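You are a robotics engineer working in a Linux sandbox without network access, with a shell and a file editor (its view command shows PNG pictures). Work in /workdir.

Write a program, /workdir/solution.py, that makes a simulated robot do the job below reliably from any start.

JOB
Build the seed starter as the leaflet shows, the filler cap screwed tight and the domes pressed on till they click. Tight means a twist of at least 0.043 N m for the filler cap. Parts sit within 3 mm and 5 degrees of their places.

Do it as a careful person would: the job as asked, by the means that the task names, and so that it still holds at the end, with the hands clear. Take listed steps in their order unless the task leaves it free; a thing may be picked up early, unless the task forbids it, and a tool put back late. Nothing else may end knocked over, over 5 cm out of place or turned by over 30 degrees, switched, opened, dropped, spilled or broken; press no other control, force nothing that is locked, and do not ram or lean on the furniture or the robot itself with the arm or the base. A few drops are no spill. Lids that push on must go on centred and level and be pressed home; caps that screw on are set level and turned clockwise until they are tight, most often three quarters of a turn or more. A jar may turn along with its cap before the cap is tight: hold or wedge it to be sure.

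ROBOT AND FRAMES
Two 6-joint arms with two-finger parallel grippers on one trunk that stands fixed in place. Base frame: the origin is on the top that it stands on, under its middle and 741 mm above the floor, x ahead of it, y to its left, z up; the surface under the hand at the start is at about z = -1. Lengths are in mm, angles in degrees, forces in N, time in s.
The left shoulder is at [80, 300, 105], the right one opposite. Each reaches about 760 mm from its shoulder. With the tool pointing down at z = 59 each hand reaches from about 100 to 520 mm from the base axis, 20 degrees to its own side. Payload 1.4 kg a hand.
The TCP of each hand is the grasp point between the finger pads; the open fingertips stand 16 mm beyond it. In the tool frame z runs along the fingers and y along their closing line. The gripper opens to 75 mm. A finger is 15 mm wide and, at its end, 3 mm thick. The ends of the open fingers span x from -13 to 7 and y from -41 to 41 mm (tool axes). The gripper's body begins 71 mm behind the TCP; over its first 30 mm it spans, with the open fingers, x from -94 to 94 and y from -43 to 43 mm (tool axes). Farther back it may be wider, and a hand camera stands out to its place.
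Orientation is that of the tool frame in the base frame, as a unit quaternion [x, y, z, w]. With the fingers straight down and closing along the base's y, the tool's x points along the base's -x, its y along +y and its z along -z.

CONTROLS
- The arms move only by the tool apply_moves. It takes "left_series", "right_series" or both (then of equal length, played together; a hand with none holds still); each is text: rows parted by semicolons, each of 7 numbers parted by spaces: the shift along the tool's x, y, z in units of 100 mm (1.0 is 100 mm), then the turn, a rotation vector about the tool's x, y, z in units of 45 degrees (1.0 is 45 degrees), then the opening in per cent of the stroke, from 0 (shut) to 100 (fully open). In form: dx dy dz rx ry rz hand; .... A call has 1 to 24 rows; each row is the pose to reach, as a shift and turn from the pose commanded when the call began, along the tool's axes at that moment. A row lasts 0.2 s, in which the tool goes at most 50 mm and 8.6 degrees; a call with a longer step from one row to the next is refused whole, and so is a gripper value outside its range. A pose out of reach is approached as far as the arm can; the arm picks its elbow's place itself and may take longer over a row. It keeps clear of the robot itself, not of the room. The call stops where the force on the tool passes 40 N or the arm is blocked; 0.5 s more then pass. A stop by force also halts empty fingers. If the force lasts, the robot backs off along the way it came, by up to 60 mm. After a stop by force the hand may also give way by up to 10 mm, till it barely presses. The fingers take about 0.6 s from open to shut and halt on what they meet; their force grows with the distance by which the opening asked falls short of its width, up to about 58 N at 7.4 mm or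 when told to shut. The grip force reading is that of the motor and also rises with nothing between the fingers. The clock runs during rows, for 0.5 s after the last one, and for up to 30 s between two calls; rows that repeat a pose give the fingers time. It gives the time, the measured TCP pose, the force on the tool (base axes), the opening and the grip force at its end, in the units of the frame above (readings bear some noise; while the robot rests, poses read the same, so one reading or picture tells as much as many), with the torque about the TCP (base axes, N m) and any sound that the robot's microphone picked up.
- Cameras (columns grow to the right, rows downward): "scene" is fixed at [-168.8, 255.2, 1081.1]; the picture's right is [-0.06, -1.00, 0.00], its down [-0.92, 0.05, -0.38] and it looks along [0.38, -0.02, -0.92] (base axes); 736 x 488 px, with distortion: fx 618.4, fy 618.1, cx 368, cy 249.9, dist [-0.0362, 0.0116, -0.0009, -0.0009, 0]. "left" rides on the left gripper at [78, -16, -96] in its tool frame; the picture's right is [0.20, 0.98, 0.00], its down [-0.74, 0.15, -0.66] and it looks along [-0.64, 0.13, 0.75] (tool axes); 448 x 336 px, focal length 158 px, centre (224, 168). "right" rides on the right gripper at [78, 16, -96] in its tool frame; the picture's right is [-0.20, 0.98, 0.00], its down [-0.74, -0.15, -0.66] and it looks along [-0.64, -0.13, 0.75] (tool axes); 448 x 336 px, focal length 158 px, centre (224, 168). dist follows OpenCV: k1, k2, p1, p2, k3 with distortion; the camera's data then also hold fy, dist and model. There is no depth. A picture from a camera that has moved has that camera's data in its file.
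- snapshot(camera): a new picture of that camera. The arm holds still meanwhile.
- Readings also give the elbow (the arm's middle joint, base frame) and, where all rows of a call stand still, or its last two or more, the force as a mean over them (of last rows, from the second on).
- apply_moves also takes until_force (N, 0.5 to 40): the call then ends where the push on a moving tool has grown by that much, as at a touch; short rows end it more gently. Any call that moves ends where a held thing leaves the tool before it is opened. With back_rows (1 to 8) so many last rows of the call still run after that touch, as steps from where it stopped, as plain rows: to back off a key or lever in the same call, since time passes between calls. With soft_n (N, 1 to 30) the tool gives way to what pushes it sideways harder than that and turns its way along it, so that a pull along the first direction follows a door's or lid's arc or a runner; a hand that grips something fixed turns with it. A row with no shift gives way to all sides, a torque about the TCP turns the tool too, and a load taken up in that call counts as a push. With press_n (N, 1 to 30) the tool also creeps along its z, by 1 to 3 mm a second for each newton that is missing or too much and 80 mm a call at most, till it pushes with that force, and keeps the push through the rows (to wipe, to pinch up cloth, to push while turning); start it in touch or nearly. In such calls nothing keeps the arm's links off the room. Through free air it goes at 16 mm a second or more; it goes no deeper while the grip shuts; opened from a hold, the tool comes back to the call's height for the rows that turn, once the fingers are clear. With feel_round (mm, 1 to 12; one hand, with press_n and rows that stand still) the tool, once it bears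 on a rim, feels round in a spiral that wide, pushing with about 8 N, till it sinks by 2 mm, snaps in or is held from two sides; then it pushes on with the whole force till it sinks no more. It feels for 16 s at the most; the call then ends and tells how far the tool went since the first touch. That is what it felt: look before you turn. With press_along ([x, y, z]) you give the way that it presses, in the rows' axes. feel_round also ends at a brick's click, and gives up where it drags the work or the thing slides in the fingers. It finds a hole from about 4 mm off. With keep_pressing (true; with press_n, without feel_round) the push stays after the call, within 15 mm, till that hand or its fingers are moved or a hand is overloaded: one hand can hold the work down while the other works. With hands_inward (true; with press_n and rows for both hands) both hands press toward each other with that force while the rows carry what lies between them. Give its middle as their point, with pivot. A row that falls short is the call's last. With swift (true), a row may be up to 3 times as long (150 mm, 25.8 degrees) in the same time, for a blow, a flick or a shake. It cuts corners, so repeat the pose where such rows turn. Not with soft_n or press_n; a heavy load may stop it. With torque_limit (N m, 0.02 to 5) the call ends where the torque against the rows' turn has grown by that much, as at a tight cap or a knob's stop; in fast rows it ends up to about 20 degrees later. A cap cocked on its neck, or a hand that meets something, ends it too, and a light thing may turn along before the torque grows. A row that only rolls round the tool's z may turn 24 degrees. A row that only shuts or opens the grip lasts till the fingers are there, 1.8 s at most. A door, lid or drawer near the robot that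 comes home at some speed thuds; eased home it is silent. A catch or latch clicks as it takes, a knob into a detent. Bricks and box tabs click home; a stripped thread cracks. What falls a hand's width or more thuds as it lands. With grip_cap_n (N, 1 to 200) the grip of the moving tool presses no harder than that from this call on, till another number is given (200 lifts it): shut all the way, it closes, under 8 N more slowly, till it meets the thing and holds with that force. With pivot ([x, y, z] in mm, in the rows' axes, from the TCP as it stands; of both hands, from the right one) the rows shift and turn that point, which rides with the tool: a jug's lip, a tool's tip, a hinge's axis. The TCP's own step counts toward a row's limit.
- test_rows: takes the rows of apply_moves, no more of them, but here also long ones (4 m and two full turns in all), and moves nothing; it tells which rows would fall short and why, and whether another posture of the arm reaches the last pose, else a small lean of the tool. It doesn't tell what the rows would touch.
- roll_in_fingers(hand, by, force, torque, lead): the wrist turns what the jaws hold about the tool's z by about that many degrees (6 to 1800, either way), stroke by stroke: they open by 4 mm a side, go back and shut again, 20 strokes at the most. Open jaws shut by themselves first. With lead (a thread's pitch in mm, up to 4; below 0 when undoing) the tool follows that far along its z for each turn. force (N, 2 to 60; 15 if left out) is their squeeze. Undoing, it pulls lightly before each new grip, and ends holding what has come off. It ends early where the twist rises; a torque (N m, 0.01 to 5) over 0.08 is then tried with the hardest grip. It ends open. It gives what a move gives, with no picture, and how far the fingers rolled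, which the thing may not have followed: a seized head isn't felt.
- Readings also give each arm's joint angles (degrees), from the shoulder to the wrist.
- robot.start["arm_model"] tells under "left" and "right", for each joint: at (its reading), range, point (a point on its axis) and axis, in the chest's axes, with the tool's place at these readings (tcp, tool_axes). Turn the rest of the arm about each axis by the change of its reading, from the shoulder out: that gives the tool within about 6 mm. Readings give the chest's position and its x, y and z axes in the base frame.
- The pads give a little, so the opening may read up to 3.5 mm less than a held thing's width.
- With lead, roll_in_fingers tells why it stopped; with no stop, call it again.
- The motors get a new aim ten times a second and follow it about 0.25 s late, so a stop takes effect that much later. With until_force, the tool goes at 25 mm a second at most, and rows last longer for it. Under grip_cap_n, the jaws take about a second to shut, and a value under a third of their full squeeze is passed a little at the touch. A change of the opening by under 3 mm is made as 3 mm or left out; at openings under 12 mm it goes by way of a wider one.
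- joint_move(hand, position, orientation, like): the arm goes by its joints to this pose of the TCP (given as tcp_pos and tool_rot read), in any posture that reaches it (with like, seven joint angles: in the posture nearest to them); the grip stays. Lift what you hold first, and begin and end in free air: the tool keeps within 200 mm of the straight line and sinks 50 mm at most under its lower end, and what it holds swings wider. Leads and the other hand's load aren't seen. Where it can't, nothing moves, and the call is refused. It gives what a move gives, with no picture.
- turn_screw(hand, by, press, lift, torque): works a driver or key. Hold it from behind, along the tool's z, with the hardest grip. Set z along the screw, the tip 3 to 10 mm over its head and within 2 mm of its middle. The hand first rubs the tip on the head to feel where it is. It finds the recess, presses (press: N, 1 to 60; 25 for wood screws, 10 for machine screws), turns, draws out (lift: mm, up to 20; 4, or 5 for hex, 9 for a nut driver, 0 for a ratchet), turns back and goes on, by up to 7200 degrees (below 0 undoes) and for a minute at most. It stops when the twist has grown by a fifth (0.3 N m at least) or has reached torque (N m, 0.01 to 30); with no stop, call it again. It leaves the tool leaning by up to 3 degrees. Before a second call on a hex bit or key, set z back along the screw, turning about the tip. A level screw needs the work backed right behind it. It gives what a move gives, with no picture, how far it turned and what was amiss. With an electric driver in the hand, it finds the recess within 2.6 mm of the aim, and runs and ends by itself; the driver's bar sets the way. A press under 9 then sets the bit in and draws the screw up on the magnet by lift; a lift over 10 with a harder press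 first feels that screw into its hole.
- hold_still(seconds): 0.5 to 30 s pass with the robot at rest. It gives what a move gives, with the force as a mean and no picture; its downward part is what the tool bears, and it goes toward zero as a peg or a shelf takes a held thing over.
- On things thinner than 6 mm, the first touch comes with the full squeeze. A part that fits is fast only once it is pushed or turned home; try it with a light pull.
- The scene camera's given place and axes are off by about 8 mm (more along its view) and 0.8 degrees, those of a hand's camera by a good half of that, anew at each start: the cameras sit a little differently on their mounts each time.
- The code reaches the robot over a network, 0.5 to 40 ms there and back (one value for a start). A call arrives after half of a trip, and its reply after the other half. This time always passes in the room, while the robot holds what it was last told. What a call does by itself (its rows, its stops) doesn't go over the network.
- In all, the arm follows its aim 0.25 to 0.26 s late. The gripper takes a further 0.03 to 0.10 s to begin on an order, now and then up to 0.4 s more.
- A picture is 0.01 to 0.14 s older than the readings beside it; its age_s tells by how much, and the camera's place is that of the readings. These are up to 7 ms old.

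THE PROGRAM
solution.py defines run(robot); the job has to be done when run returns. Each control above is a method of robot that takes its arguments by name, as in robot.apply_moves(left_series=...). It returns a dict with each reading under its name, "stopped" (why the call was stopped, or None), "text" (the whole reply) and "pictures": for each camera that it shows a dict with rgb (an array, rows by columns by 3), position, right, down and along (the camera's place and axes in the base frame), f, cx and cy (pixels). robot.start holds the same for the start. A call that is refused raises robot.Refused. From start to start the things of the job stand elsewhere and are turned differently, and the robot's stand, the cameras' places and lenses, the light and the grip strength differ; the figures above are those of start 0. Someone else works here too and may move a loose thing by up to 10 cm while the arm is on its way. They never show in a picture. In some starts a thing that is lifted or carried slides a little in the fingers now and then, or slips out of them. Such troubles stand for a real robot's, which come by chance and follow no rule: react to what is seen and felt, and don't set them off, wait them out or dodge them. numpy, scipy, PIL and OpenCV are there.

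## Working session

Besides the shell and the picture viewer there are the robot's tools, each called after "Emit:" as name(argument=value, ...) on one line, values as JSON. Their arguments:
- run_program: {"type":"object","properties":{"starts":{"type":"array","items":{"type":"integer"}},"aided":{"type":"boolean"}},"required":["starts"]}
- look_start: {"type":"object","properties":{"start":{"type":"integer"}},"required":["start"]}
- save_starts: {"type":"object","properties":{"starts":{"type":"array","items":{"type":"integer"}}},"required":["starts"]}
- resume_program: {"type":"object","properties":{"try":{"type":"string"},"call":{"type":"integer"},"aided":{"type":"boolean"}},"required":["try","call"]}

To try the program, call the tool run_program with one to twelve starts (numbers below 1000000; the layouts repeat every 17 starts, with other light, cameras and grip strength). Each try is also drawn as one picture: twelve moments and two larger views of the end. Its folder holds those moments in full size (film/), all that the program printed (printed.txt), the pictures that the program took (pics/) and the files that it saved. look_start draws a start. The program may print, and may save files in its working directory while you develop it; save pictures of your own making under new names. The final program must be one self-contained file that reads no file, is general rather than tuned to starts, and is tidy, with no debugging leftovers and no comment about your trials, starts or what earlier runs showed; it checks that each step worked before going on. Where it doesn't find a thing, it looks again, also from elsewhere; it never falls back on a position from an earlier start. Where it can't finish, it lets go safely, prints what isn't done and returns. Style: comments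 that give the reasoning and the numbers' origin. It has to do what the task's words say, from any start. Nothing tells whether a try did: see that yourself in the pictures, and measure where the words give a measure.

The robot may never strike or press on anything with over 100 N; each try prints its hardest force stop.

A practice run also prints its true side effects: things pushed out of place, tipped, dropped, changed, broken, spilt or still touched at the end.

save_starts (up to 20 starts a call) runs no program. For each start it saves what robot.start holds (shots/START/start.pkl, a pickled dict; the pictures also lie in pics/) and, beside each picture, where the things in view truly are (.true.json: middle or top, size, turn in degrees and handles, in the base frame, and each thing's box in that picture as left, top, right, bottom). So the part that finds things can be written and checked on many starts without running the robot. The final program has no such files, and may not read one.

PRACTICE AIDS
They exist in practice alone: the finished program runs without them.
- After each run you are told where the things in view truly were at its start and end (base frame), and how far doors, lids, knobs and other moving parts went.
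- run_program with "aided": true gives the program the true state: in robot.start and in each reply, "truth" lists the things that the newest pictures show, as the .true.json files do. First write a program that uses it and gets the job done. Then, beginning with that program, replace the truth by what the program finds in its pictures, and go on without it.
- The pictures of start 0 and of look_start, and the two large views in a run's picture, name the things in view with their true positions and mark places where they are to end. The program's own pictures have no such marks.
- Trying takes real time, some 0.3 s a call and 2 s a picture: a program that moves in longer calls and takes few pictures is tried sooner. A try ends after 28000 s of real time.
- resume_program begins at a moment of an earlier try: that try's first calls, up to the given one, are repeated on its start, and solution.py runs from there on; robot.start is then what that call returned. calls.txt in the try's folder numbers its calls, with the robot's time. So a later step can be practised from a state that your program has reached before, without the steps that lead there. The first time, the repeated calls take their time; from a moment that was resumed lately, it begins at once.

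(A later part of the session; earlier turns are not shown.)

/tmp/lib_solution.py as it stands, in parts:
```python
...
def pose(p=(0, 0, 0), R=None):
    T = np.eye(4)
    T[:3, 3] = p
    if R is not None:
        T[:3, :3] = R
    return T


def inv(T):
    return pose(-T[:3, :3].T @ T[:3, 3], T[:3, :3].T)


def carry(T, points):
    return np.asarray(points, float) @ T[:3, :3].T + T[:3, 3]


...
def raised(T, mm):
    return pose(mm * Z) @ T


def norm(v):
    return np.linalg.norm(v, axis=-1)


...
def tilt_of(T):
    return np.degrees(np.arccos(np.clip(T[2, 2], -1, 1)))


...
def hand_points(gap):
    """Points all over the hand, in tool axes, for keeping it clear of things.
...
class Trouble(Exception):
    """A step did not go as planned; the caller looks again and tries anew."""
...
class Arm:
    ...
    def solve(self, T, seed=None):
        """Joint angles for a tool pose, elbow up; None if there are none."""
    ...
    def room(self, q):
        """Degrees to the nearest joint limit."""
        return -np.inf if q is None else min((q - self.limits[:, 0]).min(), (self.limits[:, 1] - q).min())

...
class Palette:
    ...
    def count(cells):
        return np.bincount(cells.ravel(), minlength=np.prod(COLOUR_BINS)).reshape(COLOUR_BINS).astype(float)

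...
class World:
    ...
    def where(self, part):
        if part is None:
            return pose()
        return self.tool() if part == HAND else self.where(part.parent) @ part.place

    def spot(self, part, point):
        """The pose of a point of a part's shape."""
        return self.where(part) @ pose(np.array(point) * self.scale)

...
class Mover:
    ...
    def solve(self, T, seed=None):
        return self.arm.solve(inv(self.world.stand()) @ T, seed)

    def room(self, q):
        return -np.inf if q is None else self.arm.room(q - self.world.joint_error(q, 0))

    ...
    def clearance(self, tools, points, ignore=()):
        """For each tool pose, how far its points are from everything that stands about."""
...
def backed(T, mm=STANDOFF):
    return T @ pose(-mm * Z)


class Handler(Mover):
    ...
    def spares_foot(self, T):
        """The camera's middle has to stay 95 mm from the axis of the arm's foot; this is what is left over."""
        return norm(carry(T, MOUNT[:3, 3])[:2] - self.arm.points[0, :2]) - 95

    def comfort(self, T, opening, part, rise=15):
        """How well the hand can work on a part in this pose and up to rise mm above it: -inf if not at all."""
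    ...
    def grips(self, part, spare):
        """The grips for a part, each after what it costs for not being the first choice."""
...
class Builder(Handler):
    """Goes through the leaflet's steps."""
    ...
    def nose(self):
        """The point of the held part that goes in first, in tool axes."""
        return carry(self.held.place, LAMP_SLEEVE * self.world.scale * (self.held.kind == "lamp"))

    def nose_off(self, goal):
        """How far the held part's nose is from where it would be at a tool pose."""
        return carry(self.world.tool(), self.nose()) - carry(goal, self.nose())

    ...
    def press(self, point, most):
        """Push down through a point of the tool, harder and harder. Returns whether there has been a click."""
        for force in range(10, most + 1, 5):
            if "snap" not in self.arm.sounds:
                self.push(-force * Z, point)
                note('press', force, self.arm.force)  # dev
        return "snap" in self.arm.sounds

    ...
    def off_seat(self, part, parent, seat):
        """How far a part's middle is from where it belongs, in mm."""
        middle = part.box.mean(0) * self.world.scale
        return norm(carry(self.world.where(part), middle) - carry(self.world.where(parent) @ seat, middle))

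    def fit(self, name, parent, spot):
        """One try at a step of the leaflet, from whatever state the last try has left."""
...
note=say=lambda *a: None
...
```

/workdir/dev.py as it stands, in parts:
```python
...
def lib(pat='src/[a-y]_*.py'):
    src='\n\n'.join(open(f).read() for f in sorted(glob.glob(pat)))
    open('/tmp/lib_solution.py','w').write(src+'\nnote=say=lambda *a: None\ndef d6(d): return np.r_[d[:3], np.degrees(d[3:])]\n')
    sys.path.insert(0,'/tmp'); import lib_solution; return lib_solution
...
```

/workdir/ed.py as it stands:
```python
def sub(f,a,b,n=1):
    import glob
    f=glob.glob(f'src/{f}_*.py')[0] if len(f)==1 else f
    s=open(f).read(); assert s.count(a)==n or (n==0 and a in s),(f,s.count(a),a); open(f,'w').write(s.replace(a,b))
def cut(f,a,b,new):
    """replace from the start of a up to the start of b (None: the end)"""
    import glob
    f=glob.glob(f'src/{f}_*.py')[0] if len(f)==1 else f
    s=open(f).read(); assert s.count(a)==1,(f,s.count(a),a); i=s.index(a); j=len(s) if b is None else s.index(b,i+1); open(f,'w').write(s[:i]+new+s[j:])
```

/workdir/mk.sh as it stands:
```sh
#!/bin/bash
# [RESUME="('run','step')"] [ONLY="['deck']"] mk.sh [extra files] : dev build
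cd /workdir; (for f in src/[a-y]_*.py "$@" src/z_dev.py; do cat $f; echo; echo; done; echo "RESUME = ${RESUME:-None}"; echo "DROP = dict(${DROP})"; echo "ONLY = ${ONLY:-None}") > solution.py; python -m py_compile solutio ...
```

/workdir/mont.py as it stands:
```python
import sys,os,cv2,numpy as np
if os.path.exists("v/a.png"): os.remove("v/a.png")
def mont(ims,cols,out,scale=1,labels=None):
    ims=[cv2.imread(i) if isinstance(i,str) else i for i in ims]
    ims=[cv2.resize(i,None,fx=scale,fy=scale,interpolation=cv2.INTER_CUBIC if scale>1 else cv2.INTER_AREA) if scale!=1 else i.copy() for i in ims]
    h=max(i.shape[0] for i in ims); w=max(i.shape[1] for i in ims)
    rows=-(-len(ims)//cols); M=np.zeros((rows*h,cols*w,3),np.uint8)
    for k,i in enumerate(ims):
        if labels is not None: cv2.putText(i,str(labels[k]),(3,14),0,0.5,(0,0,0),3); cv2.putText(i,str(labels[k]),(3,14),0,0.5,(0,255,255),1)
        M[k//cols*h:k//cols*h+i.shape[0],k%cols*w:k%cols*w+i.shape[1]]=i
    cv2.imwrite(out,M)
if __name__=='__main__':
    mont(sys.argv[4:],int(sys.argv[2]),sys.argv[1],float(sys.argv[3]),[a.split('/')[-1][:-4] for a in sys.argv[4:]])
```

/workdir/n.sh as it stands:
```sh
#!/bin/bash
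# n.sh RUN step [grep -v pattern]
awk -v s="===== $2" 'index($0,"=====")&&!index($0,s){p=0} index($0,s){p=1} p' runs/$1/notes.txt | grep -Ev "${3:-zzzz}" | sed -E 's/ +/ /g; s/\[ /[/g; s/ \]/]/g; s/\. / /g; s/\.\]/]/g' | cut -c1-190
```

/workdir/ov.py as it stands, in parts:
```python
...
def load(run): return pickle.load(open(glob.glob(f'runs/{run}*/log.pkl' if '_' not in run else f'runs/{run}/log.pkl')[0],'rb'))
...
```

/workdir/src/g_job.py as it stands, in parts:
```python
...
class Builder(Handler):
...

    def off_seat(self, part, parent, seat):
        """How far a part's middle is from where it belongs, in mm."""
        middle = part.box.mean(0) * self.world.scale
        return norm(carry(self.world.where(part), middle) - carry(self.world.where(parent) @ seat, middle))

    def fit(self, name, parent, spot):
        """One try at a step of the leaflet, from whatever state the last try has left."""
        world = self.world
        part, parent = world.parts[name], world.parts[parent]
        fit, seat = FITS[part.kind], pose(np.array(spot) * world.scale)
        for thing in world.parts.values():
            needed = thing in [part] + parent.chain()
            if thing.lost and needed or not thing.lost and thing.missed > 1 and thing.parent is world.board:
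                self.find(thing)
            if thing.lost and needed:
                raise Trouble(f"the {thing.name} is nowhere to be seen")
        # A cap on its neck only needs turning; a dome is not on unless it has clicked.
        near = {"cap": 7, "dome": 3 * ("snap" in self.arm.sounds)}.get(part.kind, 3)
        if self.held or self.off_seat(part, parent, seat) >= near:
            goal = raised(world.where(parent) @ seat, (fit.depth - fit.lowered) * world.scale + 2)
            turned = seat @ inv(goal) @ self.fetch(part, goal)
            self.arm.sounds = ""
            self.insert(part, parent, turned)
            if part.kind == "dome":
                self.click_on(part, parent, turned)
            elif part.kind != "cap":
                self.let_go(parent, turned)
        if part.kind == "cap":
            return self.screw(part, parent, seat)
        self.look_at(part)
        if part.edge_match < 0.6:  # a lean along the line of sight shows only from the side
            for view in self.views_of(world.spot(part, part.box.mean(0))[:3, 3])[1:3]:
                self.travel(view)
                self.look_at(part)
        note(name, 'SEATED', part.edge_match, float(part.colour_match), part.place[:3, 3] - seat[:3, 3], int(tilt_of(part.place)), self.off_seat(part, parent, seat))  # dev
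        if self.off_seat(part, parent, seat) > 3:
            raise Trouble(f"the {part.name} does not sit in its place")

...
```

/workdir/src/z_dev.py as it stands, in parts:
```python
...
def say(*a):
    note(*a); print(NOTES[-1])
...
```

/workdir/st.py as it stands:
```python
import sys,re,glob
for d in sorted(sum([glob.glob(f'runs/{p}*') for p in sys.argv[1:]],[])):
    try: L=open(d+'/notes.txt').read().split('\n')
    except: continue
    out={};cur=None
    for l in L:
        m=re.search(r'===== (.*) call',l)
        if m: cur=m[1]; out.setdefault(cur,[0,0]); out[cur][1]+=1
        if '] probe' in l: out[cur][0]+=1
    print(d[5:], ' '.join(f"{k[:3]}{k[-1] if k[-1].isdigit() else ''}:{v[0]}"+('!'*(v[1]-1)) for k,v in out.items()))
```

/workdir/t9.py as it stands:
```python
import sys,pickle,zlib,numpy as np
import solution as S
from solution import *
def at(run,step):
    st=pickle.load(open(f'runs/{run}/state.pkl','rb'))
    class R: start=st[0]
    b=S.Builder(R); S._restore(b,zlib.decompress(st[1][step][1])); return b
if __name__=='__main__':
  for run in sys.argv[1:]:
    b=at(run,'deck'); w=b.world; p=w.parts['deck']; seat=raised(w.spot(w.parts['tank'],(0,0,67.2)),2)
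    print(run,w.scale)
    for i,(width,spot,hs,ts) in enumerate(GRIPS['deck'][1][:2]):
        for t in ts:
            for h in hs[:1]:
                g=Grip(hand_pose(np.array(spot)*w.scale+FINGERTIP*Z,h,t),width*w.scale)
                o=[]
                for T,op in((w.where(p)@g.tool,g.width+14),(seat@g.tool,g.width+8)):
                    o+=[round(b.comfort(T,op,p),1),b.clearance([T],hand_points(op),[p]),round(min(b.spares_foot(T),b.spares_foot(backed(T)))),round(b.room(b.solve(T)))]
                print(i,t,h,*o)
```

View /workdir/v/leaf.png

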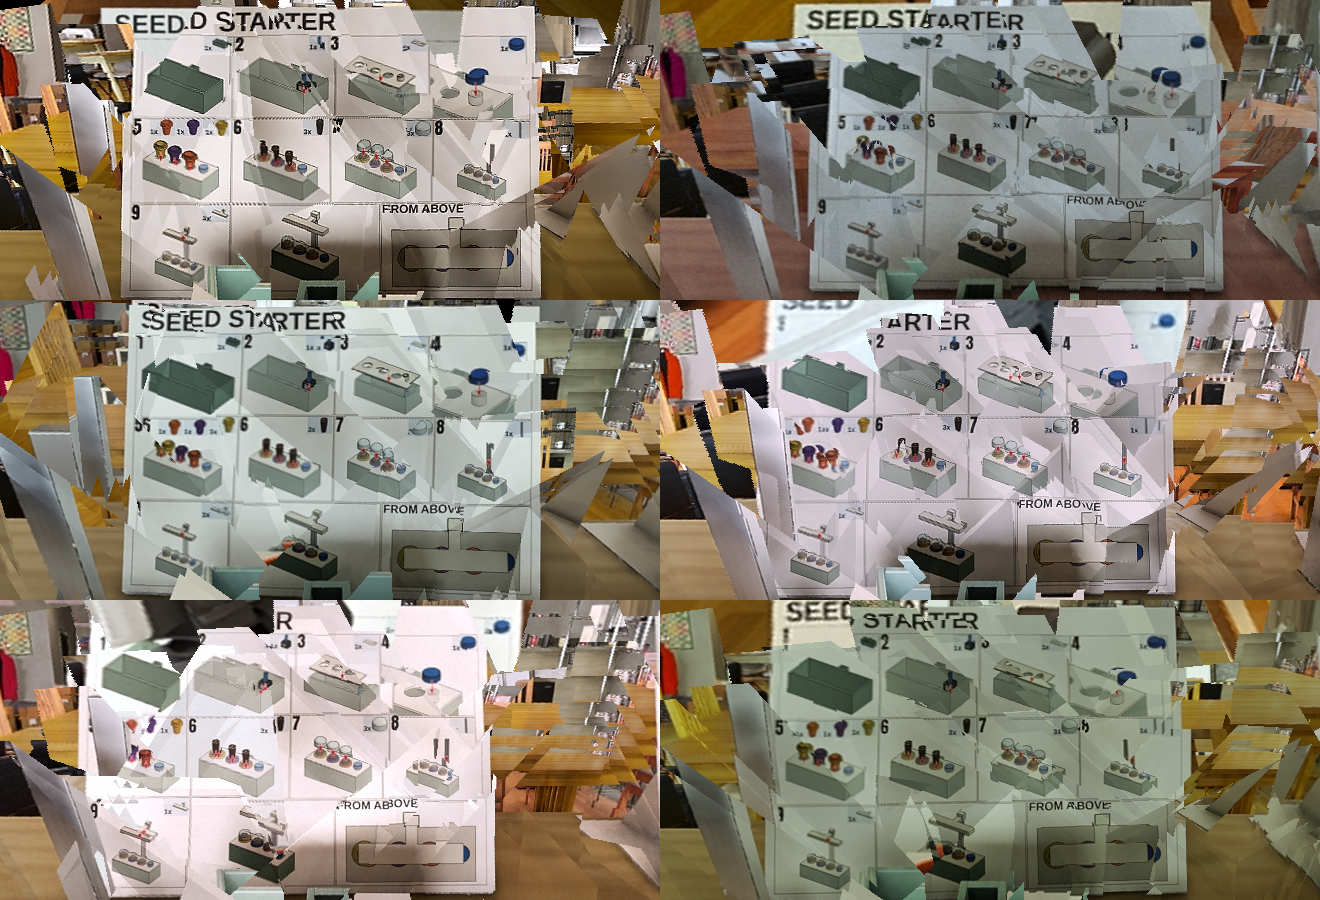

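```bash
cd /workdir && ./n.sh 025_start42 pump 'guess|realign| at ' | sed -E 's/look#[0-9]+ [0-9.]+//' | tail -32;  ./n.sh 025_start42 deck 'guess|realign| at ' | sed -E 's/look#[0-9]+ [0-9.]+//' | tail -32
```

```text
[23]  pump:73/0.80/0.76 | err [-1.9 -0.7 -1.3] true 210 519 63 tilt 0 yaw -94
[23] in hand [-0.1 -1 0.2 -0.6 0.2 0.6] 11.80
[26]  pump:73/0.52/0.58 | err [-0.2 -1 -1.6] true 339 233 70 tilt 1 yaw -95
[28]  pump:73/0.31/0.44 | err [0.1 -0.4 -1.8] true 341 234 55 tilt 1 yaw -95
[35] settle True 7 [-0.9 0.9 -5.8 0 0.3 0.1] -> [-1.6 0.6 -6.4 0.3 0.9 -0.1]
[36]  pump:73/0.33/0.46 | err [-0.4 -1.2 -1.3] true 342 235 55 tilt 0 yaw -95
[36] settle True 0 [-1.6 0.9 -6.3 0.3 0.9 0] -> [-1.6 0.9 -6.3 0.3 0.9 0]
[38]  pump:72/0.26/0.35 | err [0.4 -1 -1.5] true 342 235 47 tilt 1 yaw -95
[38] probe -1.88 [-2.3 0.1 2.7]
[41]  pump:72/0.38/0.48 | err [-0.3 -1.2 -1.7] true 341 236 56 tilt 1 yaw -95
[44] settle True 3 [-0.3 -0.4 -6.9 -0 0.2 0] -> [-1.7 0.7 -7.1 0.2 0.4 -0.2]
[45]  pump:72/0.33/0.45 | err [-0.2 -1.1 -1.6] true 342 235 56 tilt 1 yaw -95
[46] settle True 1 [-1.5 0.6 -7 0.1 0.3 -0.2] -> [-2.6 0.1 -7.1 0.1 0.3 0.3]
[48]  pump:72/0.27/0.35 | err [-0.4 -1.1 -1.5] true 344 235 48 tilt 2 yaw -95
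[48] probe -0.94 [-4.2 1.1 2.7]
[51]  pump:72/0.29/0.43 | err [0.2 -1.1 -1.3] true 340 236 55 tilt 1 yaw -95
[52] settle True 1 [1.2 -0.6 -6.3 -0.2 -0.3 -0.2] -> [-1.9 0.2 -7.1 -0.1 0.6 -0.5]
[53]  pump:72/0.37/0.46 | err [-0.3 -1.6 -1.5] true 343 236 56 tilt 1 yaw -95
[53] settle True 0 [-1.8 -0.1 -7.1 -0.1 0.5 -0.5] -> [-1.8 -0.1 -7.1 -0.1 0.5 -0.5]
[55]  pump:72/0.26/0.33 | err [0.1 -0.6 -0.9] true 342 235 46 tilt 2 yaw -95
[55] probe -2.26 [-3 1 3.7]
[58]  pump:72/0.35/0.45 | err [-0.1 -1.3 -1] true 340 236 54 tilt 1 yaw -95
[59] settle True 1 [-0.2 -0.3 -5.6 -0.2 -0 -0.1] -> [-2.3 0.5 -8.2 0.3 1 -0.5]
[60]  pump:72/0.37/0.50 | err [0.4 -1.7 -1.4] true 341 236 57 tilt 0 yaw -95
[60] settle True 0 [-2.2 0.3 -8.2 0.3 1 -0.6] -> [-2.2 0.3 -8.2 0.3 1 -0.6]
[62]  pump:58/0.33/0.33 | err [-0.3 -1.1 -1] true 341 235 42 tilt 2 yaw -94
[62] probe -6.36 [-0.4 0 1.2]
[63] lowered 0.43 [-1.7 -0.2 3.7]
[67]  | err [-0.5 -0.9 -1.3] true 340 235 41 tilt 0 yaw -94
[69]  | err [-0.5 -0.8 -1.3] true 340 235 41 tilt 0 yaw -94
[72]  | err [-0.5 -0.8 -1.4] true 340 235 41 tilt 0 yaw -94
[72] pump SEATED 0.53 0.64 [1.1 -0.5 -0] 1 0.84
[80] settle False 3 [1.7 0.1 -3.4 0.1 -0.2 0.1] -> [1.6 0.2 -3.3 -0.1 -0.3 -0.1]
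[83]  deck:450/0.75/0.80 | err [-0.6 -1.4 -0.4] true 209 332 46 tilt 1 yaw -94
[83] in hand [0 -0.1 3.4 -0.2 0.1 0.1] 21.70
[86]  deck:449/0.71/0.83 | err [-0.6 0.6 0] true 349 322 113 tilt 0 yaw -95
[88]  deck:449/0.72/0.83 | err [0 -0 -0.2] true 350 321 97 tilt 0 yaw -95
[96] settle False 8 [-3.4 -0.2 -4.1 -0.2 0.5 0.1] -> [0.2 -0.3 -7.1 -0.5 0.4 -0]
[97]  deck:448/0.73/0.83 | err [-0.4 -0.1 0] true 347 321 100 tilt 1 yaw -95
[104] settle True 7 [0 -0.2 -7.3 -0.5 0.5 0] -> [-0.8 -0.2 -5.3 -0.5 0.3 -0]
[106]  deck:448/0.64/0.82 | err [0.1 -0.3 0.5] true 349 322 92 tilt 0 yaw -95
[106] probe -0.31 [-3.3 0.5 2.9]
[109]  deck:448/0.67/0.83 | err [-0.6 -0.6 0.2] true 348 321 98 tilt 1 yaw -95
[117] settle False 8 [-0.7 0.4 -5.4 -0.2 0.2 0.2] -> [-1.7 -0.1 -7.9 0.3 0.6 0.2]
[118]  deck:448/0.68/0.82 | err [0 -0 -0.3] true 348 321 101 tilt 1 yaw -95
[126] settle False 8 [-1.4 -0 -7.9 0.3 0.8 0.2] -> [-1 -0.4 -8.4 0.5 0.4 0.4]
[128]  deck:447/0.70/0.83 | err [-0.4 0.1 0.2] true 349 321 94 tilt 1 yaw -95
[128] probe 1.45 [-3.6 -2 1.8]
[131]  deck:447/0.71/0.82 | err [-0.7 0.2 0.4] true 349 322 99 tilt 1 yaw -95
[137] settle True 6 [-0.9 -1.5 -6.6 0 0.6 0.3] -> [-1 -0.2 -8.3 -0.1 0.4 0.2]
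[138]  deck:447/0.72/0.82 | err [-0.8 -0.3 1.1] true 349 321 100 tilt 1 yaw -95
[138] settle True 0 [-0.7 0 -8.4 -0 0.6 0.2] -> [-0.7 0 -8.4 -0 0.6 0.2]
[140]  deck:446/0.71/0.82 | err [-0.4 -0.1 0.8] true 350 321 93 tilt 0 yaw -95
[140] probe 0.97 [-6.7 -1.6 2]
[143]  deck:446/0.74/0.83 | err [-0.3 -0.3 1.2] true 346 321 98 tilt 1 yaw -95
[147] settle True 4 [0.3 0.1 -6.4 -0.1 0.2 -0] -> [-1.2 0 -7.6 0.1 1 0.1]
[148]  deck:448/0.72/0.82 | err [-0.6 -0.1 0.4] true 347 321 100 tilt 1 yaw -95
[148] settle True 0 [-0.6 0 -7.6 0.1 1 0.1] -> [-0.6 0 -7.6 0.1 1 0.1]
[150]  deck:448/0.73/0.83 | err [-0.7 0.1 1] true 347 321 88 tilt 1 yaw -95
[150] probe -3.82 [-1.3 -1 0.4]
[151] lowered 2.32 [-2.7 -1.3 4.1]
[152] pushed 2.91 [-0.9 0.1 7]
[156]  | err [-0.7 -0.2 -0.9] true 347 321 86 tilt 0 yaw -95
[156] deck SEATED 0.82 0.84 [0 -0.5 0] 0 0.51
```

```bash
cd /workdir && cat > rel.py <<'E'
import pickle,glob,sys,numpy as np
from dev import lib
S=lib(); np.set_printoptions(precision=1)
for d in sorted(sum([glob.glob(f'runs/{p}*') for p in sys.argv[1:]],[])):
    s,L=pickle.load(open(d+'/log.pkl','rb')); X=[x for x in L if 'poses' in x]
    o=[]
    for step,names in(('orange basket',S.BASKETS),('pellet 3',S.BASKETS),('pellet 3',['pellet 1','pellet 2','pellet 3']),('dome 3',S.BASKETS)):
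        x=[x for x in X if x['focus']==step][-1]; P=x['poses']
        o+=['|']+['%.1f,%.1f'%tuple(((S.inv(P[p])@P[n]@S.pose((0,0,40)))[:2,3]-np.array(sp[:2])*x['scale'])) for n,p,sp in S.STEPS if n in names]
    print(d[-2:],*o)
E
python rel.py 025 023
```

```text
26 | -0.5,-0.7 0.1,-0.4 0.3,-0.4 | -0.8,0.2 -0.6,0.5 0.7,0.4 | 0.1,0.1 0.5,0.9 -0.0,-0.8 | -0.3,-0.2 -0.9,0.2 0.7,0.3
27 | -0.2,0.0 0.2,-0.3 0.2,-0.2 | 0.2,0.4 -0.3,0.7 0.2,0.5 | -0.6,-0.5 0.7,0.2 1.0,0.9 | -0.2,0.8 0.1,0.1 -0.1,0.2
29 | -0.9,-0.1 -1.1,-0.3 -0.0,-0.0 | -0.9,0.3 -0.6,0.0 0.0,0.4 | 0.7,0.1 0.7,0.9 -0.6,1.6 | -1.0,-0.5 0.1,-1.1 -0.8,-0.6
32 | 0.1,-0.9 0.1,-0.2 -0.4,-0.3 | 0.1,0.0 -0.8,0.4 0.1,0.4 | -0.7,0.5 0.3,1.4 -0.2,0.2 | 0.2,-0.0 -0.8,0.6 0.3,0.5
36 | 0.7,-1.0 0.4,-0.2 0.3,0.4 | 0.6,-0.2 0.6,0.2 0.1,0.8 | -0.0,-0.3 -0.9,-0.4 -0.2,0.9 | 0.6,-0.7 0.7,-0.4 -0.4,-0.1
37 | -0.3,-1.2 0.1,-0.8 0.4,0.0 | -0.9,-0.5 -0.6,-0.2 0.4,0.4 | 0.4,0.2 0.3,0.2 -0.2,0.2 | 0.4,-0.7 0.1,-0.5 0.5,-0.1
38 | -1.0,0.3 0.0,0.5 1.0,0.9 | -0.5,0.6 -0.8,0.6 1.2,1.6 | 1.6,-3.5 0.3,-0.0 -0.8,0.5 | -1.0,0.6 -1.2,0.2 0.8,0.6
39 | -0.2,-0.7 0.0,-0.3 0.2,-0.2 | 0.5,-0.2 -0.6,0.2 0.1,0.3 | -1.0,0.2 0.5,-1.1 0.7,1.6 | 0.6,-0.5 -1.0,-0.1 -0.0,-0.1
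40 | 0.1,-0.3 -0.2,0.4 -0.1,-0.2 | -0.3,0.6 -0.4,0.7 0.1,0.4 | -0.3,-0.3 -0.2,-0.9 -0.6,-0.0 | 0.5,0.6 -1.0,-0.1 0.0,-0.1
41 | -0.1,-1.0 -0.0,0.5 0.3,-0.4 | -0.0,0.5 0.1,0.5 0.3,0.2 | 1.1,0.2 -1.0,-0.1 -0.3,-0.1 | 0.0,-0.2 0.0,-0.3 -0.0,-0.7
42 | -0.6,-0.8 0.8,0.7 -0.1,0.1 | -1.4,-0.2 -0.8,0.4 0.1,0.8 | 0.0,-1.0 -0.2,1.4 -1.1,-0.6 | -1.6,-0.0 -0.2,0.6 0.5,-0.3
45 | 0.7,1.6 0.5,-0.6 0.3,-0.5 | 0.5,0.7 -0.7,-0.3 0.2,-0.1 | 1.1,-0.4 0.8,1.9 0.7,2.0 | 0.3,-0.3 -0.2,0.1 -1.0,-0.4
```

```bash
cd /workdir && cat > /tmp/e.py <<'E'
from ed import *
cut('g','    def off_seat(self','    def fit(self, name','''    def sits(self, part, parent, seat):
        """Whether a part is in its place. The deck is judged by its ends, as one alone may rest on the rim. For
        the cap and the domes, the twist and the click say more than a picture, so it is enough that they are near."""
        world = self.world
        T, goal = world.where(part), world.where(parent) @ seat
        marks = (part.box.mean(0) + np.outer((-120, 120), X) * (part.kind == "deck")) * world.scale
        off = norm(carry(T, marks) - carry(goal, marks)).max()
        note('sits', part.edge_match, float(off), float(tilt_of(inv(goal) @ T))) if off < 20 else 0  # dev
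        if part.kind in ("cap", "dome"):
            return off < 7 and (part.kind == "cap" or "snap" in self.arm.sounds)
        return off < 3 and tilt_of(inv(goal) @ T) < 5

''')
cut('g','''        # A cap on its neck only needs turning''','''            goal = raised(world.where(parent) @ seat, (fit''','''        if self.held or not self.sits(part, parent, seat):
''')
cut('g','''        note(name, 'SEATED',''','''            raise Trouble(f"the {part.name} does not sit''','''        if not self.sits(part, parent, seat):
''')
E
PYTHONPATH=. python /tmp/e.py; cat > /tmp/press.py <<'E'
_ins0 = Builder.insert
def _ins1(b, part, parent, seat):
    _ins0(b, part, parent, seat)
    g = b.world.where(parent) @ seat @ inv(part.place)
    b.press(b.nose(), 30); say(part.name, 'pressed', b.nose_off(g), b.arm.force, b.arm.sounds)
Builder.insert = _ins1
E
ONLY="['pump','deck','mast','lamp']" ./mk.sh /tmp/press.py; grep -h 'SEATED' runs/025*/notes.txt | awk '{print $2, $(NF-1)}' | sort | uniq -c | awk '{printf "%s:%s(%s) ", $2,$3,$1}'
```

```text
deck:0(8) dome:0(24) lamp:0(4) lamp:2(3) lamp:3(1) mast:0(8) orange:0(8) pellet:0(19) pellet:1(4) pellet:3(1) pump:0(6) pump:1(1) pump:2(1) purple:0(8) yellow:0(7) yellow:1(1) 
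```

Emit:
run_program(starts=[44,47], aided=true)

```text
start 44: the program ran to its end; ended at 682 s after 403 calls; force stops 1, the hardest at 40 N; side effects: none; picture: runs/026_start44/film.png
truly, at the start (base frame, mm): pod deck middle [198.0, 333.0, 16.0], turned -90.0 degrees; yellow pod basket middle [186.0, 161.0, 28.0], turned -90.0 degrees; peat pellet middle [275.0, 160.0, 28.0], turned -90.0 degrees; purple pod basket middle [186.0, 99.0, 28.0], turned -90.0 degrees; peat pellet middle [275.0, 99.0, 28.0], turned -90.0 degrees; orange pod basket middle [186.0, 38.0, 28.0], turned -90.0 degrees; peat pellet middle [274.0, 37.0, 28.0], turned -90.0 degrees; lamp mast middle [375.0, 510.0, 94.0], turned -90.0 degrees; lamp head middle [282.0, 597.0, 14.0], turned 180.0 degrees; filler cap middle [272.0, 510.0, 8.0], turned -90.0 degrees; pod dome middle [364.0, 160.0, 15.0], turned -90.0 degrees; pod dome middle [363.0, 98.0, 15.0], turned -90.0 degrees; pod dome middle [363.0, 37.0, 15.0], turned -90.0 degrees; planter tank middle [343.0, 333.0, 36.0], turned -90.0 degrees; seed starter leaflet middle [546.0, 336.0, 125.0], turned -90.0 degrees; guest tray leaflet middle [546.0, -219.0, 125.0], turned -90.0 degrees
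truly, at the end (base frame, mm): pod deck middle [334.0, 332.0, 79.0], turned -91.0 degrees; yellow pod basket middle [187.0, 161.0, 28.0], turned -90.0 degrees; peat pellet middle [275.0, 160.0, 28.0], turned -90.0 degrees; purple pod basket middle [186.0, 99.0, 28.0], turned -90.0 degrees; peat pellet middle [275.0, 99.0, 28.0], turned -90.0 degrees; orange pod basket middle [186.0, 38.0, 28.0], turned -90.0 degrees; peat pellet middle [274.0, 37.0, 28.0], turned -90.0 degrees; lamp mast middle [394.0, 331.0, 122.0], turned -91.0 degrees; lamp head middle [357.0, 331.0, 204.0], turned -91.0 degrees; filler cap middle [272.0, 510.0, 8.0], turned -90.0 degrees; pod dome middle [364.0, 160.0, 15.0], turned -90.0 degrees; pod dome middle [363.0, 98.0, 15.0], turned -90.0 degrees; pod dome middle [363.0, 37.0, 15.0], turned -90.0 degrees; guest tray leaflet middle [546.0, -219.0, 125.0], turned -90.0 degrees; linen napkin middle [299.0, -189.0, 9.0], its own corners [[321.0, -174.0, -7.0], [337.0, -272.0, -5.0], [358.0, -267.0, 13.0], [312.0, -56.0, -7.0]], 28% lying open; planter tank middle [344.0, 332.0, 36.0], turned -91.0 degrees
[50] pump pressed [-9.5  0.5 -8.4] [-1.4  0.  32.3] 
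deck: the move was cut short: stopped in row 22 (left hand): the force on the tool passed its limit at 40 N (the readings are from after the stop); the commanded pose is now the measured one
deck: the deck does not go in
[279] deck pressed [-6.6 -0.5 -1.1] [-3.   0.2 30.6] 
[309] mast pressed [ 3.   0.9 -2.8] [-1.5 -0.2 30. ] 
[398] lamp pressed [ 6.4  7.  -1.4] [-0.5 -1.  30.1] 
The seed starter is built.
403 calls 92 pics 1011 s cpu 50

start 47: the program ran to its end; ended at 577 s after 331 calls; force stops 0; side effects: none; picture: runs/026_start47/film.png
truly, at the start (base frame, mm): mini pump middle [182.0, 589.0, 38.0], turned -87.0 degrees; pod deck middle [204.0, 402.0, 22.0], turned -87.0 degrees; yellow pod basket middle [203.0, 219.0, 36.0], turned -87.0 degrees; peat pellet middle [297.0, 225.0, 35.0], turned -87.0 degrees; purple pod basket middle [207.0, 154.0, 36.0], turned -87.0 degrees; peat pellet middle [300.0, 160.0, 35.0], turned -87.0 degrees; orange pod basket middle [210.0, 89.0, 36.0], turned -87.0 degrees; peat pellet middle [304.0, 95.0, 35.0], turned -87.0 degrees; lamp mast middle [379.0, 600.0, 105.0], turned -87.0 degrees; lamp head middle [275.0, 686.0, 21.0], turned -177.0 degrees; pod dome middle [390.0, 230.0, 22.0], turned -87.0 degrees; pod dome middle [394.0, 165.0, 22.0], turned -87.0 degrees; pod dome middle [398.0, 100.0, 22.0], turned -87.0 degrees; planter tank middle [357.0, 411.0, 44.0], turned -87.0 degrees; potting board middle [291.0, 407.0, 23.0], turned -87.0 degrees; linen napkin middle [342.0, -112.0, 14.0], its own corners [[363.0, -96.0, -2.0], [385.0, -193.0, 1.0], [405.0, -186.0, 19.0], [347.0, 21.0, -2.0]], 28% lying open
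truly, at the end (base frame, mm): pod deck middle [346.0, 410.0, 90.0], turned -87.0 degrees; yellow pod basket middle [203.0, 219.0, 36.0], turned -87.0 degrees; peat pellet middle [297.0, 225.0, 35.0], turned -87.0 degrees; purple pod basket middle [207.0, 154.0, 36.0], turned -87.0 degrees; peat pellet middle [300.0, 160.0, 35.0], turned -87.0 degrees; orange pod basket middle [210.0, 89.0, 36.0], turned -87.0 degrees; peat pellet middle [304.0, 95.0, 35.0], turned -87.0 degrees; lamp mast middle [410.0, 415.0, 135.0], turned -87.0 degrees; lamp head middle [370.0, 413.0, 222.0], turned -87.0 degrees; filler cap middle [272.0, 595.0, 14.0], turned -87.0 degrees; pod dome middle [390.0, 230.0, 22.0], turned -87.0 degrees; pod dome middle [394.0, 165.0, 22.0], turned -87.0 degrees; pod dome middle [398.0, 100.0, 22.0], turned -87.0 degrees; linen napkin middle [342.0, -112.0, 14.0], its own corners [[363.0, -96.0, -2.0], [385.0, -193.0, 1.0], [405.0, -186.0, 19.0], [347.0, 21.0, -2.0]], 28% lying open; guest tray leaflet middle [591.0, -127.0, 130.0], turned -87.0 degrees; planter tank middle [357.0, 411.0, 44.0], turned -87.0 degrees
[39] pump pressed [ -4.8  -2.  -10.2] [-0.9 -0.2 32.3] 
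deck: the deck does not come to rest at its depth
[185] deck pressed [-5.6 -0.9 -6.5] [ 0.  -4.1 29.7] 
[222] mast pressed [-2.5  2.6 -6.1] [-2.3 -1.5 29.8] 
lamp: the lamp does not come to rest at its depth
lamp: the lamp does not come to rest at its depth
[326] lamp pressed [-0.4  4.4 -9. ] [ 0.8  0.6 31.8] 
The seed starter is built.
331 calls 73 pics 874 s cpu 40
```

```bash
cd /workdir && python st.py 026; ./n.sh 026_start44 deck 'guess|realign| at ' | sed -E 's/look(#[0-9]+) [0-9.]+/\1/; s/deck:[0-9]+//' | cut -c1-150 | head -64
```

```text
026_start44 pum:2 dec:12!! mas:1 lam:5
026_start47 pum:1 dec:9! mas:1 lam:3!!
[59] ===== deck call 59
[59] turn round 41.06 [186.8 454.8] -90.48 0.02 [86.8 0.5 28.3] 15.00
[62] #21 | err [0.5 1.1 -0.3] true 198 333 16 tilt 0 yaw -90
[64] #22 | err [0.3 1.1 -0.3] true 198 333 16 tilt 0 yaw -90
[64] settle True 0 [-0.7 -0.3 -0.7 -0 0.2 0.2] -> [-0.7 -0.3 -0.7 -0 0.2 0.2]
[68] settle False 3 [2.5 -0.2 -0.9 0.1 -0.2 0.3] -> [0.9 3.9 -0.9 1.3 -0.4 0.1]
[71] #23 /0.83/0.73 | err [-0.7 0.3 -0.4] true 200 331 42 tilt 1 yaw -92
[73] #24 /0.32/0.63 | err [4.9 0.3 14.8] true 218 498 61 tilt 16 yaw -82
[76] ===== deck call 76
[78] #25 /0.73/0.80 | err [1.5 -1 3.1] true 326 330 92 tilt 5 yaw -87
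[80] #26 /0.75/0.77 | err [-4.9 -4.2 2.9] true 333 334 88 tilt 1 yaw -90
[83] settle True 3 [5.2 2.4 -5.2 0.1 -0.2 0.1] -> [-1.3 -0.4 -7.9 -1.2 2.1 -0]
[84] #27 /0.76/0.76 | err [-7.3 -13.9 2.4] true 338 337 91 tilt 2 yaw -90
[88] settle True 4 [1.8 8.8 -7.6 -1 2 -0.5] -> [-0.8 -0.2 -4.9 -0 2.5 0.1]
[90] #28 /0.77/0.76 | err [-0.1 -6.3 0.3] true 341 345 85 tilt 2 yaw -91
[90] probe -0.49 [-1.8 0 2.1]
[93] #29 /0.78/0.75 | err [-0.7 -10 1.3] true 334 340 91 tilt 1 yaw -91
[99] settle True 6 [-0.1 2.1 -6.5 -0.4 0.3 -0.2] -> [-1.1 -0.4 -7.4 -1.4 0.5 -0]
[100] #30 /0.79/0.76 | err [-5.5 -6.7 1.3] true 335 342 92 tilt 2 yaw -91
[103] settle True 3 [3.5 -3.4 -7.5 -1.5 0.6 -0.2] -> [-1.3 -0 -6.8 -0.4 1.7 0.2]
[105] #31 /0.79/0.75 | err [-0.6 -9.6 1.1] true 339 339 86 tilt 1 yaw -91
[105] probe 1.32 [-6.5 -0.7 2.2]
[108] #32 /0.80/0.71 | err [-4.5 -7.3 0.7] true 334 342 92 tilt 0 yaw -91
[110] settle True 2 [3.9 -1.6 -6.9 0 0.2 -0.1] -> [-1.3 -0.5 -8.6 1 1.8 -0.1]
[111] #33 /0.79/0.74 | err [-4.2 -6.7 1.4] true 339 341 93 tilt 2 yaw -91
[113] settle True 2 [-2 -0.9 -8.6 1.1 1.9 -0.1] -> [-0.5 -0.2 -7.3 1.3 1.3 -0.2]
[115] #34 /0.80/0.75 | err [-3.7 -6.6 -0.4] true 337 341 86 tilt 0 yaw -91
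[115] probe -0.21 [-4.7 -1.9 0]
[118] #35 /0.81/0.75 | err [-4.4 -7.1 0.1] true 335 338 91 tilt 1 yaw -91
[125] settle True 7 [2.5 0.5 -5.3 0.1 -0.3 -0] -> [-1.3 -0.3 -8.4 -0.8 0.5 -0]
[126] #36 /0.81/0.74 | err [-2 -9.9 -0.5] true 339 339 95 tilt 2 yaw -91
[131] settle True 5 [-4.2 2 -8.7 -0.9 0.5 -0] -> [-1.4 -0.4 -9.3 1.3 0.4 0.2]
[133] #37 /0.74/0.76 | err [-2.3 -7.9 -2.9] true 336 341 86 tilt 2 yaw -92
[133] probe -2.61 [-5.1 -1.8 -0.4]
[136] #38 /0.76/0.73 | err [-1.8 -8.8 -3.5] true 335 340 95 tilt 3 yaw -92
[143] settle True 7 [-0.6 1.1 -5.7 -0.5 0 0.2] -> [-1.3 -0.6 -8.8 -1.3 1.1 -0.1]
[144] #39 /0.77/0.73 | err [-2.9 -6.1 -2.2] true 335 341 97 tilt 4 yaw -91
[146] settle True 2 [0.1 -3 -9 -1.4 1.2 0.4] -> [-0.7 -0.4 -7 -0.7 1 -0.2]
[148] #40 /0.70/0.73 | err [-3.9 -8.4 -4.9] true 336 339 91 tilt 4 yaw -91
[148] probe 0.32 [-3.4 1.4 4.2]
[151] #41 /0.71/0.73 | err [-2.6 -6.7 -4.7] true 335 340 97 tilt 4 yaw -91
[153] settle True 2 [1.5 -1.4 -6.5 -0.1 -0.4 0.2] -> [-1 -0.5 -9 0.5 0.7 0.2]
[154] #42 /0.73/0.73 | err [-3.5 -6.2 -5] true 338 339 100 tilt 4 yaw -91
[157] settle True 3 [-1 -0.8 -9.2 0.4 0.8 0.2] -> [-1.3 -0.1 -8.8 0.7 0.8 0.1]
[159] #43 /0.74/0.73 | err [-3.8 -7.2 -3.9] true 337 339 89 tilt 3 yaw -91
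[159] probe -0.71 [-4.2 -0.7 0.2]
[162] #44 /0.75/0.73 | err [-2.1 -6.5 -3.6] true 336 340 96 tilt 3 yaw -91
[170] settle False 8 [-0.2 0.2 -6.6 -0 -0.1 0.1] -> [1.2 -0.9 -9 0.4 -0.2 -0.4]
[171] #45 /0.75/0.73 | err [-2.4 -6.5 -3.9] true 335 341 99 tilt 3 yaw -91
[179] settle False 8 [1.1 -0.7 -9.3 0.2 -0.1 -0.3] -> [-2.4 -0.5 -8.4 0.3 0.4 0.1]
[181] #46 /0.78/0.75 | err [-2.7 -6.6 -3.3] true 339 341 89 tilt 2 yaw -91
[181] probe -0.06 [-4.3 -0.7 1.6]
[184] #47 /0.78/0.72 | err [-2.5 -7.2 -3.2] true 336 338 96 tilt 3 yaw -91
[184] settle True 0 [-0.9 -0.4 -7 -0.1 0.4 -0] -> [-0.9 -0.4 -7 -0.1 0.4 -0]
[185] #48 /0.80/0.71 | err [-2.5 -7.4 -2.8] true 336 338 96 tilt 3 yaw -91
[185] settle True 0 [-0.9 -0.2 -7.4 -0.4 0.5 -0.1] -> [-0.9 -0.2 -7.4 -0.4 0.5 -0.1]
[187] #49 /0.83/0.75 | err [-3.6 -10.6 -0.6] true 334 336 84 tilt 2 yaw -91
[187] probe -2.37 [-0.2 0.7 2.3]
[188] deck: the deck does not go in
[192] #50 /0.85/0.69 | err [-2.5 -0.1 0.3] true 184 456 31 tilt 2 yaw -90
[196] ===== deck call 196
[196] grip 41.06 [-41.2 -4.2 134.2 50.8 90.7 -41.6]
[198] #51 lamp:137/0.28/0.54 | err [-1.2 1 -0.4] true 183 453 16 tilt 0 yaw -90
[200] #52 lamp:134/0.26/0.46 | err [-1.3 1 -0.3] true 183 453 16 tilt 0 yaw -90
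```

```bash
cd /workdir && ./mk.sh; cat > t9b.py <<'E'
from t9 import *
for run in sys.argv[1:]:
    b=at(run,'deck'); w=b.world; p=w.parts['deck']; seat=raised(w.spot(w.parts['tank'],(0,0,67.2)),2)
    print(run,round(w.scale,3),w.where(p)[:3,3])
    for cost,g in list(b.grips(p,False))[:6]:
        o=[]
        for T,op in((w.where(p)@g.tool,g.width+14),(seat@g.tool,g.width+8)):
            o+=[round(b.comfort(T,op,p),1),b.clearance([T,backed(T)],hand_points(op),[p]),round(b.spares_foot(T)),round(b.spares_foot(backed(T))),round(b.room(b.solve(T))),'|']
        print(cost,*o)
E
python t9b.py 026_start44 025_start42; grep -H -A1 '===== deck' runs/02[2-6]*/notes.txt | grep -E 'grip|turn round' | sed -E 's/ +/ /g; s/.notes.txt//' | cut -c6-110; cat runs/026_start44/notes.txt | sed -n '/^\[7[0-8]\]/p' | sed -E 's/ +/ /g' | cut -c1-200
```

```text
026_start44 0.934 [201.6 333.   -0. ]
0 -inf [-3.2 26. ] -33 -33 26 | 20.9 [20.1 38.5] 100 100 19 |
1 -inf [-13.2  11.2] -46 -51 16 | 20.9 [22.9 37.4] 87 81 28 |
2 -inf [-23.7  -5.5] -56 -66 7 | 20.9 [23.8 35.9] 76 65 36 |
3 -inf [ 2.8 26. ] -2 -2 30 | 20.7 [20.1 38.5] 112 112 19 |
4 -inf [ 3.  11.2] -9 -12 22 | 20.7 [22.9 37.4] 100 95 27 |
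5 -inf [2.7 6.1] -15 -19 14 | 20.7 [23.8 35.9] 90 80 35 |
025_start42 0.985 [212.7 332.2   0. ]
0 -inf [ 3.8 26.5] -23 -22 27 | 20.9 [20.6 40. ] 116 116 17 |
1 -inf [-7.2 11.8] -35 -40 19 | 20.9 [24.1 37.2] 103 98 25 |
2 -inf [-16.9  -4.9] -45 -54 9 | 20.9 [26.5 35.7] 92 81 34 |
3 18.0 [ 3.8 32.3] 13 13 32 | 20.7 [20.6 40. ] 131 131 16 |
4 15.2 [ 3.3 25.5] 5 3 25 | 20.6 [24.1 37.2] 119 114 25 |
5 -inf [ 2.9 18.9] 0 -5 17 | 20.6 [26.5 35.7] 109 99 33 |
022_start24-[41] grip 37.75 [-39.8 -6.5 133. 54.2 90.3 -38.9]
022_start26-[45] grip 33.93 [ 8.2 -20.3 141.6 59.6 89.8 53.6]
022_start27-[44] grip 34.64 [ 13.6 -13.4 139.2 55.4 89.7 27.9]
022_start29-[40] grip 41.05 [-32.9 -4.1 131.7 53.5 90.6 -29.3]
022_start30-[52] grip 37.73 [-42.1 -2. 129.1 53.5 90.3 -39. ]
022_start31-[39] grip 37.28 [-26. -7.7 134.5 53.6 90.2 -30.4]
022_start32-[52] grip 38.14 [-24.1 -3.3 130.4 54.1 90.5 -26.3]
022_start33-[35] grip 38.70 [-25.5 -5.6 133.7 52.9 90.5 -22.7]
023_start26-[46] turn round 41.05 [175.8 454.6] -89.56 0.00 [86.9 0.5 28.3] 15.00
023_start27-[40] grip 32.26 [-24.6 -8.8 137.4 52.4 90.4 -25.1]
023_start29-[46] grip 41.05 [-32.9 -4. 131.8 53.3 90.6 -29.3]
023_start32-[48] grip 38.14 [-24.1 -3.3 130.4 54.2 90.6 -26.2]
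024_start34-[87] grip 36.27 [-21. -6. 133.6 53.4 90.5 -25.2]
024_start34-[116] grip 33.22 [-41.5 -39.3 157.3 21.4 56.1 -32.7]
024_start34-[129] grip 33.38 [-41.4 -39. 157.2 21.4 56.2 -32.8]
024_start34-[142] grip 33.46 [-41.4 -38.9 157.1 21.4 56.2 -32.8]
024_start34-[153] grip 33.46 [-41.4 -38.9 157.1 21.4 56.2 -32.8]
024_start35-[56] grip 40.94 [-32.5 -3.8 131.8 53.2 90.6 -29.9]
025_start36-[60] grip 41.10 [-32.1 -3.9 133.2 51.8 90.5 -27.8]
025_start37-[38] grip 38.45 [-34.4 -6.7 136.2 51.7 90.7 -28.1]
025_start38-[37] grip 38.15 [-19.7 0.1 128.8 51.7 90.2 -25.9]
025_start39-[57] grip 34.48 [-43. -13.3 139.1 55.3 90.8 -37.7]
025_start40-[69] grip 38.09 [-26.8 -3. 132.7 51.6 90.7 -27.8]
025_start41-[37] grip 37.74 [-40.2 -6.5 134. 53.1 90.4 -39.2]
025_start42-[72] grip 35.70 [-22.9 -6.1 135.4 51.8 90.6 -27.1]
025_start45-[43] grip 37.73 [-45. -4.7 132.4 52.8 91.2 -39.1]
026_start44-[59] turn round 41.06 [186.8 454.8] -90.48 0.02 [86.8 0.5 28.3] 15.00
026_start44-[196] grip 41.06 [-41.2 -4.2 134.2 50.8 90.7 -41.6]
026_start47-[43] grip 37.71 [-42.5 -2.2 130. 52.7 90.3 -39.3]
[71] realign deck 0.31 1.04 [ 0.9 -6.3 -0.8 -0.6 -0.3 -2.1]
[71] look#23 0.76 deck:218/0.83/0.73 | err [-0.7 0.3 -0.4] true 200 331 42 tilt 1 yaw -92
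[73] realign deck 0.39 0.55 [-3. -0.9 5.1 0.3 -0.3 2.4]
[73] look#24 0.61 deck:211/0.32/0.63 | err [ 4.9 0.3 14.8] true 218 498 61 tilt 16 yaw -82
[74] EXTRA apply_moves {'stopped': 'stopped in row 22 (left hand): the force on the tool passed its limit at 40 N (the readings are from after the stop); the commanded pose is now the measured one', '
[74] deck: the move was cut short: stopped in row 22 (left hand): the force on the tool passed its limit at 40 N (the readings are from after the stop); the commanded pose is now the measured one
[75] EXTRA joint_move {'stops so far': '1, the hardest at 40 N'}
[76] EXTRA apply_moves {'stops so far': '1, the hardest at 40 N'}
[76] ===== deck call 76
[77] EXTRA apply_moves {'stops so far': '1, the hardest at 40 N'}
[78] realign deck 0.29 0.98 [ -4. -4.9 -12.5 -4.4 0.8 1.8]
[78] look#25 0.74 deck:238/0.73/0.80 | err [ 1.5 -1. 3.1] true 326 330 92 tilt 5 yaw -87
[78] at tank 44.23 0.62 0.42
```

```bash
cd /workdir && cat > cl.py <<'E'
import pickle,sys,numpy as np
np.set_printoptions(precision=0,suppress=True,linewidth=200)
s,L=pickle.load(open(f'runs/{sys.argv[1]}/log.pkl','rb'))
for i in range(int(sys.argv[2]),int(sys.argv[3])+1):
    x=L[i-1]; o=x['o']
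    if x['name']=='snapshot': continue
    f=lambda k: str(np.array(o[k]).round().astype(int).tolist()).replace(',','')
    print(i,x['name'][:5],x['kw'].get('left_series','').count(';')+1,f('left_tcp_pos'),f('left_joint angles'),f('left_force'),o['left_finger_gap'],str(o['stopped'] or '')[:30])
E
python cl.py 026_start44 60 78; python ov.py 026_start44 22-25 -z 1.4 -k 2
```

```text
60 apply 24 [206 260 81] [-13 -23 0 136 70 78 59] [4 -1 2] 38.2 
61 apply 7 [203 258 66] [-13 -18 0 137 69 78 63] [0 -1 2] 38.2 
63 apply 8 [201 252 48] [-11 -17 0 141 64 78 64] [0 2 2] 38.2 
65 apply 8 [197 247 29] [-10 -16 0 145 59 77 65] [0 3 4] 38.1 
66 apply 6 [197 247 29] [-10 -15 0 145 59 77 66] [-2 2 4] 38.1 
67 apply 6 [199 244 29] [-10 -15 0 145 59 77 66] [-1 2 3] 38.2 
68 apply 6 [199 245 28] [-10 -15 0 145 59 76 66] [0 -2 3] 38.2 
69 apply 3 [199 246 28] [-10 -15 0 145 59 76 66] [-1 -2 4] 23.0 
70 apply 9 [197 246 54] [-10 -18 0 140 66 77 66] [0 2 -5] 23.0 
72 apply 24 [226 408 74] [-48 -7 0 124 64 80 32] [-4 12 34] 24.2 
74 apply 24 [230 410 68] [-48 -8 0 126 60 80 31] [-3 1 7] 26.7 stopped in row 22 (left hand):
75 joint 1 [231 411 68] [-48 -8 0 126 60 79 31] [-3 2 5] 26.6 
76 apply 7 [226 410 87] [-48 -9 0 123 65 81 31] [-2 0 -2] 23.4 
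77 apply 22 [333 247 118] [-6 9 0 101 79 76 72] [-5 1 -2] 22.9 
```

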